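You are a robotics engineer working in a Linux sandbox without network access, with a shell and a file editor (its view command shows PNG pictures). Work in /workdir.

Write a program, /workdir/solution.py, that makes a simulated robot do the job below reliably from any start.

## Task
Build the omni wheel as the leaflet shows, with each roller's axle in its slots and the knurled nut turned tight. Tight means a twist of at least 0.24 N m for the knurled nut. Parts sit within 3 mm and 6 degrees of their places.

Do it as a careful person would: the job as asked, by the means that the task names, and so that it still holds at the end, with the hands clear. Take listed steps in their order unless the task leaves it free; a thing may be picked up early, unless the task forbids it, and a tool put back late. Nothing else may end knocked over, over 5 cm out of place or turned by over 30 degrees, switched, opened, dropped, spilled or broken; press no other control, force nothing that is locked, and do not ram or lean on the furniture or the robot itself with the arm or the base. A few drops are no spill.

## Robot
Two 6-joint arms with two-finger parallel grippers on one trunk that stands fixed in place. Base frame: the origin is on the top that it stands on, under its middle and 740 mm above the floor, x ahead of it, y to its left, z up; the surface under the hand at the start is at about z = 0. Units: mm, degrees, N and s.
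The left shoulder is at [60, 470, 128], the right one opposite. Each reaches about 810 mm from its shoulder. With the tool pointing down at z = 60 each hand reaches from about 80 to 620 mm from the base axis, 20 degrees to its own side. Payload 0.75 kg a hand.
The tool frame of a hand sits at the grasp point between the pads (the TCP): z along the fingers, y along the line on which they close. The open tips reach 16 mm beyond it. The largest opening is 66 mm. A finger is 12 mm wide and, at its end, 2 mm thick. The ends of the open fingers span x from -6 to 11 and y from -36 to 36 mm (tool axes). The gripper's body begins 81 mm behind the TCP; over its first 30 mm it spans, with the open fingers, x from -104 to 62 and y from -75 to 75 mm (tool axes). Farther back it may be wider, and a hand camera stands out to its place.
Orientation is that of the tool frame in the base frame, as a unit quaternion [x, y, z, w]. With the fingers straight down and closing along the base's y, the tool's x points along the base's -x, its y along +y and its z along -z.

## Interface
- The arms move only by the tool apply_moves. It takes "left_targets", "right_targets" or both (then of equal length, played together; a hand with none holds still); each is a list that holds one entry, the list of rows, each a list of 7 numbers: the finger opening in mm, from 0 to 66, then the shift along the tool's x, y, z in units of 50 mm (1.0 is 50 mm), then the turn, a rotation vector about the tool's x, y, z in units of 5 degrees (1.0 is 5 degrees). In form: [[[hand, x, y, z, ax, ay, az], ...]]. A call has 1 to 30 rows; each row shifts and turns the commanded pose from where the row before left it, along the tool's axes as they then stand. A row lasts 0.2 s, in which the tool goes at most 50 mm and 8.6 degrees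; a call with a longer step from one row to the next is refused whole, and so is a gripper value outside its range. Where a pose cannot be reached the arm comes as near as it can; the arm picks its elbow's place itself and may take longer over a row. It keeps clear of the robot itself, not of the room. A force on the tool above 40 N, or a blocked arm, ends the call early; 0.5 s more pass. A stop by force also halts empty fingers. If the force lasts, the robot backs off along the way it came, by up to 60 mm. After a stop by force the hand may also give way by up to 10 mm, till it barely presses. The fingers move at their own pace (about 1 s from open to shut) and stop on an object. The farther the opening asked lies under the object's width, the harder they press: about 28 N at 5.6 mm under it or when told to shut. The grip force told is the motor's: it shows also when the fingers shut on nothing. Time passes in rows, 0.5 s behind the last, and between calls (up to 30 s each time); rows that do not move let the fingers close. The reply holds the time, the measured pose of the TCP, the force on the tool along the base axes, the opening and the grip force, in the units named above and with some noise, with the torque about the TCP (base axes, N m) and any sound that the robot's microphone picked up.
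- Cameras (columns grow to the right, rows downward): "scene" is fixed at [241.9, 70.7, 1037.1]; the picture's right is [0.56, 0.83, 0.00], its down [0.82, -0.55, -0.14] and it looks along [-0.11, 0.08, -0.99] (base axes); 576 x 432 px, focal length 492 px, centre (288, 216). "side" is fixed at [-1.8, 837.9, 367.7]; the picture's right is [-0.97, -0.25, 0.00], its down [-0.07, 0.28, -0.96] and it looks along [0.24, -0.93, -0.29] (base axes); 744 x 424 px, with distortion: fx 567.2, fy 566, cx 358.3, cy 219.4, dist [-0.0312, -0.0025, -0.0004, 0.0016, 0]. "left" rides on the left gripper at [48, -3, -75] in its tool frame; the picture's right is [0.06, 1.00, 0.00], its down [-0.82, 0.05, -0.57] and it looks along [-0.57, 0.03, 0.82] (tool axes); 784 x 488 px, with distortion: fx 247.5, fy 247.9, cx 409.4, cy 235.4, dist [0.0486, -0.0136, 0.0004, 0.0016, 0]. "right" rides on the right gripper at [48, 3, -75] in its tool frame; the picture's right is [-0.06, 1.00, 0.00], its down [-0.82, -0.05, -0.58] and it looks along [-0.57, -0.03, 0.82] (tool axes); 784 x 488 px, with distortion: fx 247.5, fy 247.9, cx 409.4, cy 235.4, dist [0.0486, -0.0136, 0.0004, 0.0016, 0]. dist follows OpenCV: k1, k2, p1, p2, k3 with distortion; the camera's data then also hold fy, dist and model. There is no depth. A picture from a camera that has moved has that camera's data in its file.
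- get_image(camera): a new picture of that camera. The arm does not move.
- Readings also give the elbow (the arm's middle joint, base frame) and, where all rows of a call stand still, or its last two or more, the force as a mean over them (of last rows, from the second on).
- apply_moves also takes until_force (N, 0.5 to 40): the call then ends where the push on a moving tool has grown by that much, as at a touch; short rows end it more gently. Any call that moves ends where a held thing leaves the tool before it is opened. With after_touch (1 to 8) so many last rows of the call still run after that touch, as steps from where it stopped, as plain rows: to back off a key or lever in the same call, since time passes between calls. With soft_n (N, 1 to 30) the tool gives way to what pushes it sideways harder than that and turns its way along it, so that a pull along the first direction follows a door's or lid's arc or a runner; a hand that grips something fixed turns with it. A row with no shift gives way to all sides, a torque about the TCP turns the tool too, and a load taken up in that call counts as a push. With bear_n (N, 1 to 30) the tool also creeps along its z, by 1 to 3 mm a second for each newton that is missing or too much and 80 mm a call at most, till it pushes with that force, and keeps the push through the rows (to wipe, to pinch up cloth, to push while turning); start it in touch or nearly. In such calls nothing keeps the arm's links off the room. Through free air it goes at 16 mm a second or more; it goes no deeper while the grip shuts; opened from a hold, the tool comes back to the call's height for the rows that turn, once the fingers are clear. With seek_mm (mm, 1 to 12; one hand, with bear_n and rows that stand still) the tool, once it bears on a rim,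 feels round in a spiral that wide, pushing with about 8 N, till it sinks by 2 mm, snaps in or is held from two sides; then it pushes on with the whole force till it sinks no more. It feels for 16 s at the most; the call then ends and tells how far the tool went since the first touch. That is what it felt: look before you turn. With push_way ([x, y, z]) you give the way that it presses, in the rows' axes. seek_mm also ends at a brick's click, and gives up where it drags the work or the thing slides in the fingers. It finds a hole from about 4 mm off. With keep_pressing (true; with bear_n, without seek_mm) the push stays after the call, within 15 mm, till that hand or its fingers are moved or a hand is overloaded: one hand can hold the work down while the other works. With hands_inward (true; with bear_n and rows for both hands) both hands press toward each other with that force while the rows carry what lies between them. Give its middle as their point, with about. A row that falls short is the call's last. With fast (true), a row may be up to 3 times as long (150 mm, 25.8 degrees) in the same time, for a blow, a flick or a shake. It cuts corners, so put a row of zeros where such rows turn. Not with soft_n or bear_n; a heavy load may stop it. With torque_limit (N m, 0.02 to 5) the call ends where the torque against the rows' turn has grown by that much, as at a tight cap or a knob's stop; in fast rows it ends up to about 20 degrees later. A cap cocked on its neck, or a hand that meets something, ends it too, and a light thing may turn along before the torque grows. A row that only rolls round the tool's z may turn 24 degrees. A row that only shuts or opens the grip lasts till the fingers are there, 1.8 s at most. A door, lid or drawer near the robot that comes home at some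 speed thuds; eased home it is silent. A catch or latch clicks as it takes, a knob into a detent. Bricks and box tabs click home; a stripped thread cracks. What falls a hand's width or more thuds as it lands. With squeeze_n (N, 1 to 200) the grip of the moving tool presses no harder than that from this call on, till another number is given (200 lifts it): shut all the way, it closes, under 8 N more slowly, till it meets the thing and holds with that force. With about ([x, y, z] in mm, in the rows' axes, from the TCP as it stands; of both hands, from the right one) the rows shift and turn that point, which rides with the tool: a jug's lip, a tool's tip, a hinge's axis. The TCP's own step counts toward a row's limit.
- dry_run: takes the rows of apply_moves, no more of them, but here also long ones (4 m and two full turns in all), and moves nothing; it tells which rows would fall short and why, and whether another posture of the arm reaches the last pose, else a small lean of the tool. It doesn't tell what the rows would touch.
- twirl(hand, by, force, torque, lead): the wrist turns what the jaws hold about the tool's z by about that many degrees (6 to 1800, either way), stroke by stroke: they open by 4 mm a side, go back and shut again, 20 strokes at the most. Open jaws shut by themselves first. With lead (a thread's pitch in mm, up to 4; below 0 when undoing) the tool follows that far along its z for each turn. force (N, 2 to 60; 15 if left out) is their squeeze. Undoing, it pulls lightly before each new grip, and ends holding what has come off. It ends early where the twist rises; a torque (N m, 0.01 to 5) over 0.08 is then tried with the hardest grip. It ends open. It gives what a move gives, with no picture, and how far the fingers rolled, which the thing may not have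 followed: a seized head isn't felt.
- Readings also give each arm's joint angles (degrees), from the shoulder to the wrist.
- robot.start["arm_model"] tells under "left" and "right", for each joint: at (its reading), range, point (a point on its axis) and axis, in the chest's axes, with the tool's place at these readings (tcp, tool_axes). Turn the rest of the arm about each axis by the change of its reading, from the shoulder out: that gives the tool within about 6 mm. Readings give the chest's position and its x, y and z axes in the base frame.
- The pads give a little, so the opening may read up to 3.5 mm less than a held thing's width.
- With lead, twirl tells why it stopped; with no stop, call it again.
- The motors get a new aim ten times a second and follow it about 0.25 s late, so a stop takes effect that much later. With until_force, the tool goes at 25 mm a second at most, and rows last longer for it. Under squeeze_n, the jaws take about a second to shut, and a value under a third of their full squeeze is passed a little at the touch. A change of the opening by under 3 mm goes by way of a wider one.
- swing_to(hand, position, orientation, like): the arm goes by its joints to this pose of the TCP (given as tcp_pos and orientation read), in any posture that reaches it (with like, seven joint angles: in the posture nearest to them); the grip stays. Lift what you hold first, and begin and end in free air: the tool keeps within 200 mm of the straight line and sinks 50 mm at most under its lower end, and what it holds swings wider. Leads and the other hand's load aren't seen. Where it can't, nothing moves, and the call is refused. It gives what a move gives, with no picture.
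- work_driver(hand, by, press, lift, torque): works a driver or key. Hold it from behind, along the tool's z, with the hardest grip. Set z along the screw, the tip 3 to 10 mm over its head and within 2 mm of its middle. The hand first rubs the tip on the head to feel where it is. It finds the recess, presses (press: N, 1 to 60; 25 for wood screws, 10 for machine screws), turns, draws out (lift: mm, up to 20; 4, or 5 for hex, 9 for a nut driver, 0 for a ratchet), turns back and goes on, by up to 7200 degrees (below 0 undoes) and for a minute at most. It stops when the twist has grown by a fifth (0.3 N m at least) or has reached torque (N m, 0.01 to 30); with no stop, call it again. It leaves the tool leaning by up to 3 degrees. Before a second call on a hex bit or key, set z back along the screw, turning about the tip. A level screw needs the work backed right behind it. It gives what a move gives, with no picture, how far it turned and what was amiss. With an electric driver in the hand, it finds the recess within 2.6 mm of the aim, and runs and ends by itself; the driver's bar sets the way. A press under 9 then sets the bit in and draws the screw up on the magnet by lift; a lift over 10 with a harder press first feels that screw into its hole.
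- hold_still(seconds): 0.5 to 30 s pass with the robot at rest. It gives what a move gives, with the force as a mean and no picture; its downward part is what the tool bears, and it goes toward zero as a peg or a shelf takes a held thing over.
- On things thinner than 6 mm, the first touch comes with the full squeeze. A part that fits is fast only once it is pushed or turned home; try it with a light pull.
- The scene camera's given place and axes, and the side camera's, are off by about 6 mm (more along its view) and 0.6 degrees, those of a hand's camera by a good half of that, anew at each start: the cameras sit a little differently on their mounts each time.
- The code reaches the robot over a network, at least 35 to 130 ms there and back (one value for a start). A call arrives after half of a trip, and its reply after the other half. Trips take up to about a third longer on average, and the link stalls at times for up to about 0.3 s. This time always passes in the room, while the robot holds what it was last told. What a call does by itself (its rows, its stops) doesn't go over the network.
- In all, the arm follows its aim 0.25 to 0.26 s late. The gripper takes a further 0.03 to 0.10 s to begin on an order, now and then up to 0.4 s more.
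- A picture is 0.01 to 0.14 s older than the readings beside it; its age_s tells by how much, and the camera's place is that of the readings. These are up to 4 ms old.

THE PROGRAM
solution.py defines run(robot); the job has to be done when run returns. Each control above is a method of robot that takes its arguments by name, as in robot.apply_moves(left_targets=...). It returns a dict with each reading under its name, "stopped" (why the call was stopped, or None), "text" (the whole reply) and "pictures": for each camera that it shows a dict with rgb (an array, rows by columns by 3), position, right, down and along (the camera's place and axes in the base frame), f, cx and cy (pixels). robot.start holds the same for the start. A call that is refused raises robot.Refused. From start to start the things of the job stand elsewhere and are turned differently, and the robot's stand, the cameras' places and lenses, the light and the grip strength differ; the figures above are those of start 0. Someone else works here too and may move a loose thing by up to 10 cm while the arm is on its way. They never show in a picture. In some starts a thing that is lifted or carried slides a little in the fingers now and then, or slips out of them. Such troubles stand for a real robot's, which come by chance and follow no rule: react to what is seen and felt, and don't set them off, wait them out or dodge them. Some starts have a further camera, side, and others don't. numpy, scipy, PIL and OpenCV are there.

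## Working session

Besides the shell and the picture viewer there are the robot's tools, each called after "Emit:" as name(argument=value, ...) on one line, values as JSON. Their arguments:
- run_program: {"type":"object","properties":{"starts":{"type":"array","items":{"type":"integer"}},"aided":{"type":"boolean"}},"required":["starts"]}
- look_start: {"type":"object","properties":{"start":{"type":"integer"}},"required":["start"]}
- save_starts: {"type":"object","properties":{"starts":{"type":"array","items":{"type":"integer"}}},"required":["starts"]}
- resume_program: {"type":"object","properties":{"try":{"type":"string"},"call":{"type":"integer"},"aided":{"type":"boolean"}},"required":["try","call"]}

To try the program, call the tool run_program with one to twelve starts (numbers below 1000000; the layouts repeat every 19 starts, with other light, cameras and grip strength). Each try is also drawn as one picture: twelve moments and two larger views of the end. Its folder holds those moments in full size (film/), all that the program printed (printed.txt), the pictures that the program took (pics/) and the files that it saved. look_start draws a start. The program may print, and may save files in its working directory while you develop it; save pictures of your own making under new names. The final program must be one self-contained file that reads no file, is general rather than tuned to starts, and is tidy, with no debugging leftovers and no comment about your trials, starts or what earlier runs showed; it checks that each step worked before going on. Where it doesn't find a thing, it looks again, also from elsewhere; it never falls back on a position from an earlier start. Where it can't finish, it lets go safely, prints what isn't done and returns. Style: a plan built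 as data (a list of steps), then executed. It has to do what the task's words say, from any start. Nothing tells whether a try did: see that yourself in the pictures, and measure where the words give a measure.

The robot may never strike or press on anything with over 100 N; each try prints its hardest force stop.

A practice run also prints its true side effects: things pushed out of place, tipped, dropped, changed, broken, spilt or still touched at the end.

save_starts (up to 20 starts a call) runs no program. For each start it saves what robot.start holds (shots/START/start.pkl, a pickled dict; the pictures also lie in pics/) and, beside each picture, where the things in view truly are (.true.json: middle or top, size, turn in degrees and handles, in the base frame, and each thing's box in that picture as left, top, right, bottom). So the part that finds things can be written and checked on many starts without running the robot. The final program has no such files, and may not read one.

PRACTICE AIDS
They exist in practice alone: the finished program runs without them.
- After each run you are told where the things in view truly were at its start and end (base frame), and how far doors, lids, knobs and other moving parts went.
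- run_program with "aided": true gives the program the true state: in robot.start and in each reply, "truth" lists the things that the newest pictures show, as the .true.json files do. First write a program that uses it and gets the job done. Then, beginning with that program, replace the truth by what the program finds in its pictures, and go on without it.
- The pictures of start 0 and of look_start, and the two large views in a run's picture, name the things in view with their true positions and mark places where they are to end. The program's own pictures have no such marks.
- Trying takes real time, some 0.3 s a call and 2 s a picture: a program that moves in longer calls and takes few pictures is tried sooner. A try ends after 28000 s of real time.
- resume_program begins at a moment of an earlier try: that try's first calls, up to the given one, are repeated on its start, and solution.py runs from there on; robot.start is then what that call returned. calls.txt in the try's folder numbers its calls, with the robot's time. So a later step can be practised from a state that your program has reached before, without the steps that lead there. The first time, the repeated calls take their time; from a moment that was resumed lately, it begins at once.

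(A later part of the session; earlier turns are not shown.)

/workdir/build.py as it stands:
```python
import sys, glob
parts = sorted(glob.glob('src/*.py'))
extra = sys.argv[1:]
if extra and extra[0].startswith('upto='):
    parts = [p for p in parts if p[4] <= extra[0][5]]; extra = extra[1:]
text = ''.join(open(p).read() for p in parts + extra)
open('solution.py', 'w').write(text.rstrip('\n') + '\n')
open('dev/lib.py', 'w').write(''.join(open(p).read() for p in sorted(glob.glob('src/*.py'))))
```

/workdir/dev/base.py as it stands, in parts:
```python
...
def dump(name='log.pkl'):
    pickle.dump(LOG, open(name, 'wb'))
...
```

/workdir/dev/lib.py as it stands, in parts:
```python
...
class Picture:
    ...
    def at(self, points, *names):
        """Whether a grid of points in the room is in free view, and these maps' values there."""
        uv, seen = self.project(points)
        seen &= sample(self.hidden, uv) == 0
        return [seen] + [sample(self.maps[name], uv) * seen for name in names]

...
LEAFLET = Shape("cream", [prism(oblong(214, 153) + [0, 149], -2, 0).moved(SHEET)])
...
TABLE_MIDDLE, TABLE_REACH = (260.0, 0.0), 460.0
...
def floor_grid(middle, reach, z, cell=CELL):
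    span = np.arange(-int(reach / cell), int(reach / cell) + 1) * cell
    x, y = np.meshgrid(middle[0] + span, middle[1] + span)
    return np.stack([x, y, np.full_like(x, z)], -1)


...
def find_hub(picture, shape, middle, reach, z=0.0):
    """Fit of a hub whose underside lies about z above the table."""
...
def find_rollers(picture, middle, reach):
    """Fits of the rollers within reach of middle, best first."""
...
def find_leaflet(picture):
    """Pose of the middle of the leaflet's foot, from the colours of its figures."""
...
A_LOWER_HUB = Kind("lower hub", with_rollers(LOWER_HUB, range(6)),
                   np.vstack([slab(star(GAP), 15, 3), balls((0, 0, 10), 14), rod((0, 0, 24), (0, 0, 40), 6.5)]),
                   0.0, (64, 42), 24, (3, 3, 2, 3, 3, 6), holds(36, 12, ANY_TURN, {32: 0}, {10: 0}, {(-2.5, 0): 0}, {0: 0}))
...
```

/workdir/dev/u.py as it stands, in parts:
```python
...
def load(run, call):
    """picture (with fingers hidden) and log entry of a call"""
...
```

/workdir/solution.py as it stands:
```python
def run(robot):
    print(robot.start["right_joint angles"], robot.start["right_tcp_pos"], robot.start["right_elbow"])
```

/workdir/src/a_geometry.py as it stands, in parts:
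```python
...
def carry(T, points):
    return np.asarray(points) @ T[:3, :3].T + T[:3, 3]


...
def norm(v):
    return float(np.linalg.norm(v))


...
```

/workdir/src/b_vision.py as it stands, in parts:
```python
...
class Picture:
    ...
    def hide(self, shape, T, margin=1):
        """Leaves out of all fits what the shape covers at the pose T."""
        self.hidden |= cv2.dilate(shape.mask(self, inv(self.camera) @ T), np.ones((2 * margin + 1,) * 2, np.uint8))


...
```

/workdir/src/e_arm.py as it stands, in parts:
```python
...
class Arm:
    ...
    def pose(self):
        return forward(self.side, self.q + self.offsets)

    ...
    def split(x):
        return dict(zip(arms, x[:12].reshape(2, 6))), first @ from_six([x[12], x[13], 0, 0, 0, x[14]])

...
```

```bash
cd /workdir && python3 build.py && cat > dev/t4.py <<'E'
from u import *
out=[]
for d in sorted(glob.glob('../runs/027_*')):
    run=d.split('/')[-1]
    L=pickle.load(open(d+'/log.pkl','rb'))
    S=[e for e in L if e[1]=='scene']
    S=S[:2]+S[2::3]
    for e in S:
        p,_=load(run,e[0])
        tr=[np.array(t['centre']) for t in e[6] if t['name']=='roller']
        hub=[np.array(t['centre']) for t in e[6] if t['name']=='lower hub']
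        lf=find_leaflet(p)
        if lf is not None: p.hide(LEAFLET,lf,2)
        fits=find_rollers(p,TABLE_MIDDLE,TABLE_REACH)
        h=find_hub(p,A_LOWER_HUB.shape,TABLE_MIDDLE,TABLE_REACH)
        off=(hub[0][:2]-h.pose[:2,3]) if h and hub else 0
        for f in fits:
            dist=min([norm(t[:2]-f.pose[:2,3]-off) for t in tr] or [999])
            athub=hub and norm(hub[0][:2]-f.pose[:2,3]-off)<70
            out.append((run,e[0],f.pose,f.count,f.share,dist<18,athub))
        miss=[t for t in tr if min([norm(t[:2]-f.pose[:2,3]-off) for f in fits if f.share>=.72] or [999])>18 and not(hub and norm(hub[0][:2]-t[:2])<70)]
        print(run,e[0],len(fits),'missed',miss,flush=True)
pickle.dump(out,open('scene_fits.pkl','wb'))
E
cd dev && time python3 t4.py | grep -v "missed \[\]"
```

```text
real	1m3.597s
user	1m3.396s
sys	0m1.445s
```

```bash
cd /workdir/dev && python3 - <<'E'
from u import *
out=pickle.load(open('scene_fits.pkl','rb'))
tp=[o for o in out if o[5] and not o[6]]; fp=[o for o in out if not o[5]]
print(len(tp),len(fp))
print('tp share',np.percentile([o[4] for o in tp],[0,1,5,25,50]),'count',np.percentile([o[3] for o in tp],[0,1,5,25,50,100]))
print('fp share',np.sort([o[4] for o in fp])[-40:])
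def feats(o):
    p,_=load(o[0],o[1])
    g=floor_grid((0,0),34,0,2.0); x,y=np.abs(g[...,0]),np.abs(g[...,1])
    seen,light,black=p.at(carry(o[2],g),'light','black')
    inner=(x<10)&(y<7); ringm=((x>22)|(y>18))&(x<=30)&(y<=26)
    return np.median(light[inner]), np.percentile(light[ringm],[15,30,50]), black[ringm].mean()
import functools, u
load=functools.lru_cache(4)(u.load)
F=[feats(o) for o in tp]
A=np.array([[f[0],*f[1],f[2]] for f in F]); print('tp',np.percentile(A,[0,1,5,50,95,99,100],axis=0))
print('tp ratio',np.percentile(A[:,0]/A[:,2],[50,95,99,100]))
for o in fp:
    if o[4]>=.6:
        f=feats(o); print(o[0][4:],o[1],o[2][:2,3].round(),o[3],round(o[4],2),round(f[0],2),f[1],round(f[2],2))
E
```

```text
187 382
tp share [0.82 0.86 0.88 1.   1.  ] count [10. 10. 12. 14. 17. 21.]
fp share [0.76 0.76 0.76 0.76 0.76 0.76 0.76 0.77 0.77 0.78 0.78 0.78 0.78 0.79 0.79 0.79 0.79 0.8  0.8  0.8  0.8  0.8  0.8  0.8  0.8  0.8  0.81 0.82 0.82 0.82 0.82 0.82 0.82 0.83 0.87 0.88 0.89
 0.89 0.91 0.94]
tp [[0.23 0.79 0.83 0.88 0.  ]
 [0.24 0.8  0.83 0.88 0.  ]
 [0.25 0.81 0.84 0.89 0.  ]
 [0.28 0.89 0.94 0.98 0.  ]
 [0.31 0.96 1.02 1.07 0.  ]
 [0.32 0.99 1.03 1.17 0.  ]
 [0.33 1.01 1.04 1.2  0.  ]]
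tp ratio [0.3  0.32 0.34 0.35]
start39 7 [-32. 452.] 9 0.82 0.12 [0.15 0.18 0.2 ] 1.0
start39 7 [-68. 442.] 9 0.69 0.15 [0.14 0.18 0.2 ] 1.0
start39 7 [-116.  434.] 9 0.69 0.16 [0.19 0.25 0.28] 0.77
start39 7 [-42.  -8.] 8 0.67 0.27 [0.36 0.47 0.58] 0.49
start39 27 [ 567. -409.] 11 0.79 0.24 [0.38 0.57 0.74] 0.29
start39 27 [-47.  -4.] 9 0.75 0.26 [0.37 0.47 0.58] 0.47
start39 27 [-80. 442.] 8 0.73 0.15 [0.16 0.19 0.2 ] 1.0
start39 27 [-120.  441.] 8 0.67 0.16 [0.19 0.24 0.27] 0.85
start39 27 [-33. 451.] 7 0.64 0.12 [0.14 0.18 0.2 ] 1.0
start39 54 [-32. 452.] 9 0.75 0.12 [0.14 0.18 0.2 ] 1.0
start39 54 [-55. 442.] 9 0.75 0.14 [0.12 0.17 0.2 ] 1.0
start39 54 [ 565. -406.] 11 0.73 0.24 [0.37 0.57 0.74] 0.3
start39 54 [-78. 443.] 8 0.67 0.15 [0.16 0.18 0.2 ] 1.0
start39 54 [-46.  -4.] 8 0.67 0.26 [0.37 0.45 0.57] 0.48
start39 346 [-36. 448.] 9 0.82 0.12 [0.15 0.19 0.2 ] 1.0
start39 346 [-55. 442.] 9 0.82 0.14 [0.13 0.17 0.19] 1.0
start39 346 [ 567. -409.] 11 0.79 0.24 [0.37 0.56 0.74] 0.29
start39 346 [-82. 442.] 8 0.73 0.15 [0.16 0.18 0.19] 1.0
start39 361 [-47.  -5.] 10 0.83 0.26 [0.37 0.46 0.57] 0.49
start39 361 [ 562. -405.] 11 0.79 0.23 [0.43 0.58 0.77] 0.28
start39 361 [-82. 442.] 9 0.75 0.14 [0.15 0.18 0.19] 1.0
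start39 361 [-32. 451.] 8 0.73 0.11 [0.14 0.18 0.2 ] 1.0
start40 38 [-109.  441.] 12 0.63 0.14 [0.16 0.2  0.25] 0.87
start40 146 [-204.  448.] 7 0.64 0.11 [0.   0.   0.34] 0.33
start40 146 [-118.  442.] 11 0.61 0.15 [0.16 0.21 0.3 ] 0.74
start40 294 [-204.  448.] 7 0.64 0.11 [0.   0.   0.34] 0.32
start40 444 [-109.  440.] 11 0.61 0.14 [0.16 0.2  0.25] 0.87
start40 444 [-60. 440.] 11 0.61 0.16 [0.14 0.18 0.21] 1.0
start40 515 [-205.  448.] 8 0.8 0.08 [0.   0.   0.32] 0.3
start40 515 [-107.  440.] 12 0.67 0.14 [0.17 0.2  0.23] 0.9
start40 558 [-110.  440.] 13 0.68 0.14 [0.16 0.2  0.25] 0.85
start40 558 [-196.  384.] 12 0.6 0.35 [0.35 0.37 0.42] 0.65
start40 601 [-109.  441.] 11 0.61 0.15 [0.16 0.19 0.25] 0.88
start43 7 [-101.  443.] 12 0.8 0.15 [0.17 0.21 0.24] 0.96
start43 7 [-192.  307.] 14 0.78 0.25 [0.4  0.48 0.59] 0.57
start43 7 [ 349. -463.] 12 0.75 0.27 [0.4  0.42 0.9 ] 0.36
start43 7 [-77. 442.] 11 0.73 0.16 [0.18 0.2  0.21] 1.0
start43 7 [ 409. -445.] 11 0.65 0.41 [0.41 0.41 0.93] 0.4
start43 7 [-17.   6.] 9 0.6 0.25 [0.36 0.38 0.43] 0.77
start43 38 [ 347. -456.] 13 0.87 0.26 [0.39 0.4  0.9 ] 0.35
start43 38 [-192.  307.] 14 0.78 0.24 [0.4  0.48 0.58] 0.58
start43 38 [-89. 442.] 10 0.67 0.15 [0.17 0.2  0.21] 1.0
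start43 38 [-53.  66.] 11 0.65 0.4 [0.41 0.51 0.65] 0.41
start43 38 [-16.   7.] 9 0.6 0.25 [0.36 0.39 0.44] 0.79
start43 284 [-100.  442.] 12 0.8 0.15 [0.18 0.2  0.22] 0.96
start43 284 [-80. 442.] 11 0.73 0.16 [0.17 0.2  0.21] 1.0
start43 284 [ 345. -460.] 11 0.69 0.25 [0.39 0.4  0.89] 0.36
start43 284 [-192.  307.] 12 0.67 0.24 [0.4  0.48 0.58] 0.58
start43 284 [-55.  67.] 11 0.65 0.4 [0.41 0.49 0.64] 0.42
start43 305 [ 344. -458.] 12 0.75 0.26 [0.38 0.4  0.89] 0.36
start43 305 [-89. 442.] 11 0.73 0.15 [0.17 0.2  0.21] 1.0
start43 305 [-70. 442.] 11 0.73 0.17 [0.17 0.2  0.21] 1.0
start43 305 [ 406. -445.] 11 0.69 0.39 [0.39 0.41 0.94] 0.4
start43 305 [-192.  307.] 11 0.61 0.24 [0.4  0.48 0.58] 0.59
start43 305 [-17.   6.] 9 0.6 0.24 [0.35 0.38 0.43] 0.78
start43 319 [-101.  443.] 12 0.8 0.15 [0.18 0.21 0.25] 0.96
start43 319 [-192.  307.] 13 0.72 0.24 [0.4  0.47 0.58] 0.59
start43 319 [ 403. -447.] 11 0.69 0.39 [0.39 0.4  0.91] 0.41
start43 319 [ 343. -460.] 12 0.63 0.25 [0.38 0.4  0.89] 0.35
start43 319 [-197.  292.] 10 0.62 0.23 [0.24 0.35 0.49] 0.67
start46 7 [-87. 414.] 7 0.7 0.25 [0.   0.   0.21] 0.23
start46 38 [-87. 414.] 7 0.7 0.24 [0.   0.   0.21] 0.22
start46 45 [-87. 414.] 7 0.7 0.24 [0.  0.  0.2] 0.22
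start46 371 [ 530. -476.] 12 0.63 0.22 [0.   0.31 0.73] 0.23
start48 7 [ 561. -467.] 14 0.74 0.2 [0.3  0.43 0.59] 0.42
start48 7 [-155. -410.] 11 0.65 0.18 [0.   0.16 0.27] 0.49
start48 7 [  2. 472.] 12 0.6 0.12 [0.16 0.2  0.26] 1.0
start48 38 [-155. -410.] 14 0.78 0.18 [0.   0.17 0.26] 0.49
start48 38 [-97.  50.] 12 0.63 0.38 [0.25 0.34 0.53] 0.55
start48 38 [ -44. -136.] 11 0.61 0.33 [0.31 0.37 0.56] 0.5
start48 38 [  2. 476.] 12 0.6 0.12 [0.16 0.2  0.25] 1.0
start48 45 [ 561. -467.] 13 0.68 0.2 [0.3  0.43 0.58] 0.42
start48 45 [ -45. -136.] 11 0.61 0.33 [0.31 0.37 0.58] 0.49
start48 200 [-155. -410.] 14 0.82 0.18 [0.   0.16 0.26] 0.49
start48 200 [ 561. -467.] 13 0.68 0.21 [0.3  0.43 0.58] 0.42
start48 253 [-155. -410.] 13 0.76 0.18 [0.   0.16 0.26] 0.49
start48 253 [ 561. -467.] 13 0.68 0.2 [0.31 0.42 0.58] 0.42
start48 253 [-98.  50.] 12 0.63 0.37 [0.25 0.35 0.51] 0.56
start48 253 [  2. 476.] 12 0.6 0.12 [0.16 0.21 0.25] 1.0
start48 346 [ 561. -467.] 14 0.74 0.2 [0.3  0.43 0.59] 0.42
start48 346 [-155. -410.] 12 0.71 0.18 [0.   0.17 0.27] 0.49
start48 346 [  2. 476.] 13 0.68 0.12 [0.16 0.21 0.26] 1.0
start48 390 [-155. -410.] 12 0.71 0.18 [0.   0.16 0.26] 0.49
start48 390 [ 561. -467.] 13 0.65 0.2 [0.3  0.43 0.58] 0.42
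start48 390 [-97.  51.] 13 0.65 0.37 [0.25 0.34 0.5 ] 0.55
start51 7 [ 282. -455.] 8 0.89 0.38 [0.   0.   0.38] 0.33
start51 7 [-44. 440.] 10 0.77 0.13 [0.14 0.16 0.19] 1.0
start51 7 [-127.  436.] 11 0.73 0.15 [0.2  0.24 0.31] 0.84
start51 7 [-83. 436.] 10 0.71 0.15 [0.15 0.19 0.21] 1.0
start51 7 [-155. -471.] 10 0.62 0.13 [0.   0.23 0.3 ] 0.82
start51 7 [-108.  435.] 9 0.6 0.15 [0.15 0.19 0.23] 1.0
start51 7 [-67. 435.] 9 0.6 0.14 [0.13 0.17 0.21] 1.0
start51 38 [ 275. -452.] 10 0.91 0.41 [0.   0.   0.42] 0.34
start51 38 [-167. -479.] 9 0.82 0.16 [0.   0.   0.23] 0.68
start51 38 [-102.  435.] 11 0.79 0.14 [0.15 0.18 0.21] 1.0
start51 38 [-44. 441.] 10 0.77 0.13 [0.14 0.16 0.18] 1.0
start51 38 [-123.  436.] 10 0.67 0.14 [0.19 0.22 0.3 ] 0.93
start51 38 [-79. 435.] 10 0.62 0.14 [0.14 0.17 0.21] 1.0
start51 159 [ 274. -455.] 8 0.89 0.4 [0.  0.  0.4] 0.32
start51 159 [-86. 436.] 11 0.73 0.14 [0.15 0.18 0.21] 1.0
start51 159 [-129.  436.] 11 0.73 0.13 [0.19 0.23 0.31] 0.83
start51 159 [-63. 435.] 9 0.64 0.14 [0.13 0.17 0.21] 1.0
start51 159 [-41. 444.] 9 0.64 0.13 [0.14 0.16 0.18] 1.0
start51 159 [-109.  435.] 9 0.6 0.14 [0.15 0.19 0.22] 1.0
start52 7 [  37. -420.] 13 0.76 0.19 [0.25 0.32 0.35] 1.0
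start52 7 [  42. -484.] 12 0.75 0.14 [0.22 0.24 0.27] 1.0
start52 7 [ 376. -486.] 12 0.71 0.25 [0.34 0.38 0.91] 0.35
start52 7 [-127.  182.] 9 0.69 0.19 [0.   0.17 0.26] 0.69
start52 7 [ -2. 470.] 12 0.67 0.1 [0.15 0.17 0.2 ] 1.0
start52 7 [   8. -447.] 11 0.65 0.14 [0.18 0.29 0.31] 1.0
start52 7 [  -0. -471.] 11 0.65 0.09 [0.15 0.23 0.29] 1.0
start52 7 [ 44. 488.] 10 0.62 0.11 [0.16 0.19 0.2 ] 1.0
start52 7 [ 393. -489.] 10 0.62 0.14 [0.22 0.34 0.38] 0.61
start52 7 [ 444. -474.] 10 0.62 0.35 [0.35 0.38 0.95] 0.4
start52 38 [   9. -445.] 14 0.82 0.14 [0.18 0.29 0.31] 1.0
start52 38 [  32. -423.] 13 0.81 0.18 [0.23 0.3  0.34] 1.0
start52 38 [-94. 182.] 12 0.8 0.36 [0.2  0.23 0.27] 0.93
start52 38 [ 380. -478.] 13 0.76 0.23 [0.36 0.38 0.92] 0.36
start52 38 [  -2. -489.] 11 0.73 0.1 [0.14 0.21 0.28] 1.0
start52 38 [  -0. -463.] 12 0.71 0.1 [0.16 0.28 0.31] 1.0
start52 38 [-22.  -3.] 10 0.67 0.22 [0.33 0.37 0.43] 0.85
start52 44 [ 381. -475.] 11 0.69 0.24 [0.36 0.38 0.91] 0.37
start52 44 [-121.  193.] 11 0.69 0.21 [0.16 0.21 0.37] 0.8
start52 44 [-95. 181.] 11 0.69 0.38 [0.19 0.22 0.27] 0.93
start52 44 [   8. -446.] 11 0.65 0.14 [0.18 0.29 0.31] 1.0
start52 44 [ 440. -463.] 9 0.64 0.36 [0.35 0.37 0.93] 0.42
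start52 44 [-130.  177.] 7 0.64 0.18 [0.   0.13 0.21] 0.66
start52 44 [-16.  -2.] 9 0.6 0.23 [0.33 0.38 0.42] 0.87
start52 44 [ -5. 243.] 9 0.6 0.25 [0.22 0.3  0.63] 0.41
start52 171 [ 383. -479.] 15 0.94 0.24 [0.35 0.37 0.91] 0.37
start52 171 [  -2. -489.] 12 0.8 0.1 [0.14 0.21 0.27] 1.0
start52 171 [  36. -420.] 13 0.76 0.19 [0.23 0.31 0.34] 1.0
start52 171 [-94. 183.] 13 0.76 0.37 [0.2  0.23 0.28] 0.92
start52 171 [-19.  -3.] 11 0.73 0.22 [0.34 0.38 0.42] 0.88
start52 171 [   9. -446.] 12 0.71 0.15 [0.17 0.29 0.32] 1.0
start52 171 [-131.  437.] 13 0.68 0.14 [0.18 0.23 0.3 ] 0.79
start52 171 [   0. -468.] 11 0.65 0.09 [0.15 0.22 0.3 ] 1.0
start52 171 [-72. 166.] 10 0.62 0.27 [0.15 0.21 0.25] 0.88
start52 171 [ 445. -465.] 10 0.62 0.37 [0.35 0.37 0.92] 0.42
start52 171 [  1. 241.] 9 0.6 0.31 [0.23 0.38 0.56] 0.46
start52 296 [  -2. -489.] 12 0.8 0.09 [0.14 0.21 0.27] 1.0
start52 296 [-113.  217.] 11 0.73 0.2 [0.27 0.33 0.38] 0.86
start52 296 [ -2. 471.] 13 0.72 0.1 [0.14 0.16 0.2 ] 1.0
start52 296 [  35. -420.] 12 0.71 0.18 [0.23 0.31 0.34] 1.0
start52 296 [ 383. -478.] 12 0.71 0.23 [0.35 0.38 0.92] 0.35
start52 296 [-95. 138.] 11 0.69 0.12 [0.17 0.19 0.21] 0.95
start52 296 [   0. -468.] 11 0.69 0.09 [0.15 0.23 0.3 ] 1.0
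start52 296 [-130.  178.] 8 0.67 0.16 [0.   0.11 0.22] 0.61
start52 296 [ 41. 491.] 11 0.65 0.11 [0.16 0.19 0.2 ] 1.0
start52 296 [-95. 182.] 11 0.65 0.37 [0.2  0.23 0.27] 0.92
start52 296 [   8. -447.] 10 0.62 0.14 [0.18 0.29 0.32] 1.0
start52 316 [ 400. -485.] 12 0.8 0.13 [0.32 0.36 0.39] 0.6
start52 316 [   3. -455.] 13 0.76 0.12 [0.16 0.28 0.31] 1.0
start52 316 [  20. -433.] 13 0.76 0.16 [0.19 0.29 0.31] 1.0
start52 316 [  36. -420.] 13 0.76 0.19 [0.22 0.31 0.34] 1.0
start52 316 [  -0. -471.] 11 0.69 0.09 [0.15 0.22 0.29] 0.99
start52 316 [-113.  214.] 10 0.67 0.19 [0.27 0.34 0.38] 0.86
start52 316 [  1. 241.] 9 0.64 0.27 [0.23 0.38 0.58] 0.46
start52 316 [-72. 166.] 10 0.62 0.27 [0.15 0.21 0.25] 0.9
start52 316 [-94. 182.] 10 0.62 0.36 [0.2  0.22 0.27] 0.93
start52 316 [-101.  144.] 9 0.6 0.12 [0.17 0.18 0.22] 0.92
start52 365 [-95. 182.] 12 0.8 0.37 [0.2  0.22 0.27] 0.93
start52 365 [  36. -420.] 13 0.76 0.18 [0.24 0.31 0.34] 1.0
start52 365 [ 383. -479.] 13 0.76 0.23 [0.35 0.37 0.92] 0.37
start52 365 [   8. -447.] 12 0.71 0.14 [0.18 0.29 0.31] 1.0
start52 365 [  -2. -488.] 11 0.69 0.1 [0.14 0.21 0.27] 1.0
start52 365 [-72. 166.] 10 0.62 0.27 [0.14 0.21 0.25] 0.91
start52 365 [ 445. -469.] 10 0.62 0.35 [0.36 0.37 0.94] 0.39
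start52 365 [-104.  143.] 10 0.62 0.12 [0.17 0.19 0.22] 0.91
start52 365 [-131.  437.] 11 0.61 0.14 [0.17 0.23 0.29] 0.79
start52 407 [ 381. -478.] 14 0.88 0.21 [0.36 0.44 0.91] 0.34
start52 407 [   7. -447.] 12 0.75 0.14 [0.18 0.29 0.31] 1.0
start52 407 [  35. -421.] 12 0.71 0.18 [0.24 0.31 0.35] 1.0
start52 407 [  -2. -484.] 12 0.71 0.09 [0.14 0.21 0.28] 1.0
start52 407 [ 41. 487.] 11 0.69 0.11 [0.16 0.19 0.2 ] 1.0
start52 407 [ -3. 470.] 12 0.67 0.09 [0.14 0.16 0.2 ] 1.0
start52 407 [-128.  434.] 12 0.67 0.14 [0.18 0.23 0.31] 0.8
start52 407 [-16.   0.] 10 0.62 0.22 [0.31 0.36 0.44] 0.8
start52 454 [  36. -420.] 13 0.76 0.19 [0.24 0.32 0.35] 1.0
start52 454 [-95. 182.] 12 0.75 0.37 [0.2  0.22 0.27] 0.93
start52 454 [  -2. -488.] 11 0.69 0.09 [0.14 0.22 0.28] 1.0
start52 454 [ 382. -480.] 10 0.67 0.21 [0.35 0.39 0.91] 0.36
start52 454 [   8. -446.] 11 0.65 0.15 [0.17 0.29 0.31] 1.0
start52 454 [-73. 166.] 10 0.62 0.28 [0.15 0.2  0.25] 0.88
start52 454 [-18.  -1.] 10 0.62 0.22 [0.35 0.38 0.45] 0.83
start52 454 [ 40. 494.] 10 0.62 0.11 [0.16 0.19 0.2 ] 1.0
start52 454 [ 448. -471.] 9 0.6 0.36 [0.35 0.37 0.89] 0.42
start53 7 [ 153. -489.] 8 0.73 0.29 [0.  0.  0.3] 0.21
start53 38 [ 153. -489.] 8 0.73 0.28 [0.   0.   0.29] 0.2
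start53 163 [ 153. -489.] 8 0.73 0.28 [0.   0.   0.29] 0.2
start53 259 [ 153. -489.] 8 0.73 0.28 [0.   0.   0.29] 0.2
start53 277 [ 153. -489.] 8 0.73 0.28 [0.   0.   0.29] 0.21
start55 7 [-113.  446.] 13 0.72 0.16 [0.18 0.2  0.25] 0.91
start55 38 [-114.  446.] 14 0.78 0.16 [0.18 0.19 0.28] 0.91
start55 44 [-118.  446.] 12 0.67 0.15 [0.17 0.2  0.29] 0.82
start55 44 [-103.  446.] 11 0.65 0.16 [0.17 0.19 0.2 ] 0.99
start55 243 [-114.  446.] 13 0.72 0.16 [0.18 0.19 0.26] 0.91
start55 261 [-85. 446.] 10 0.62 0.16 [0.17 0.18 0.19] 1.0
```

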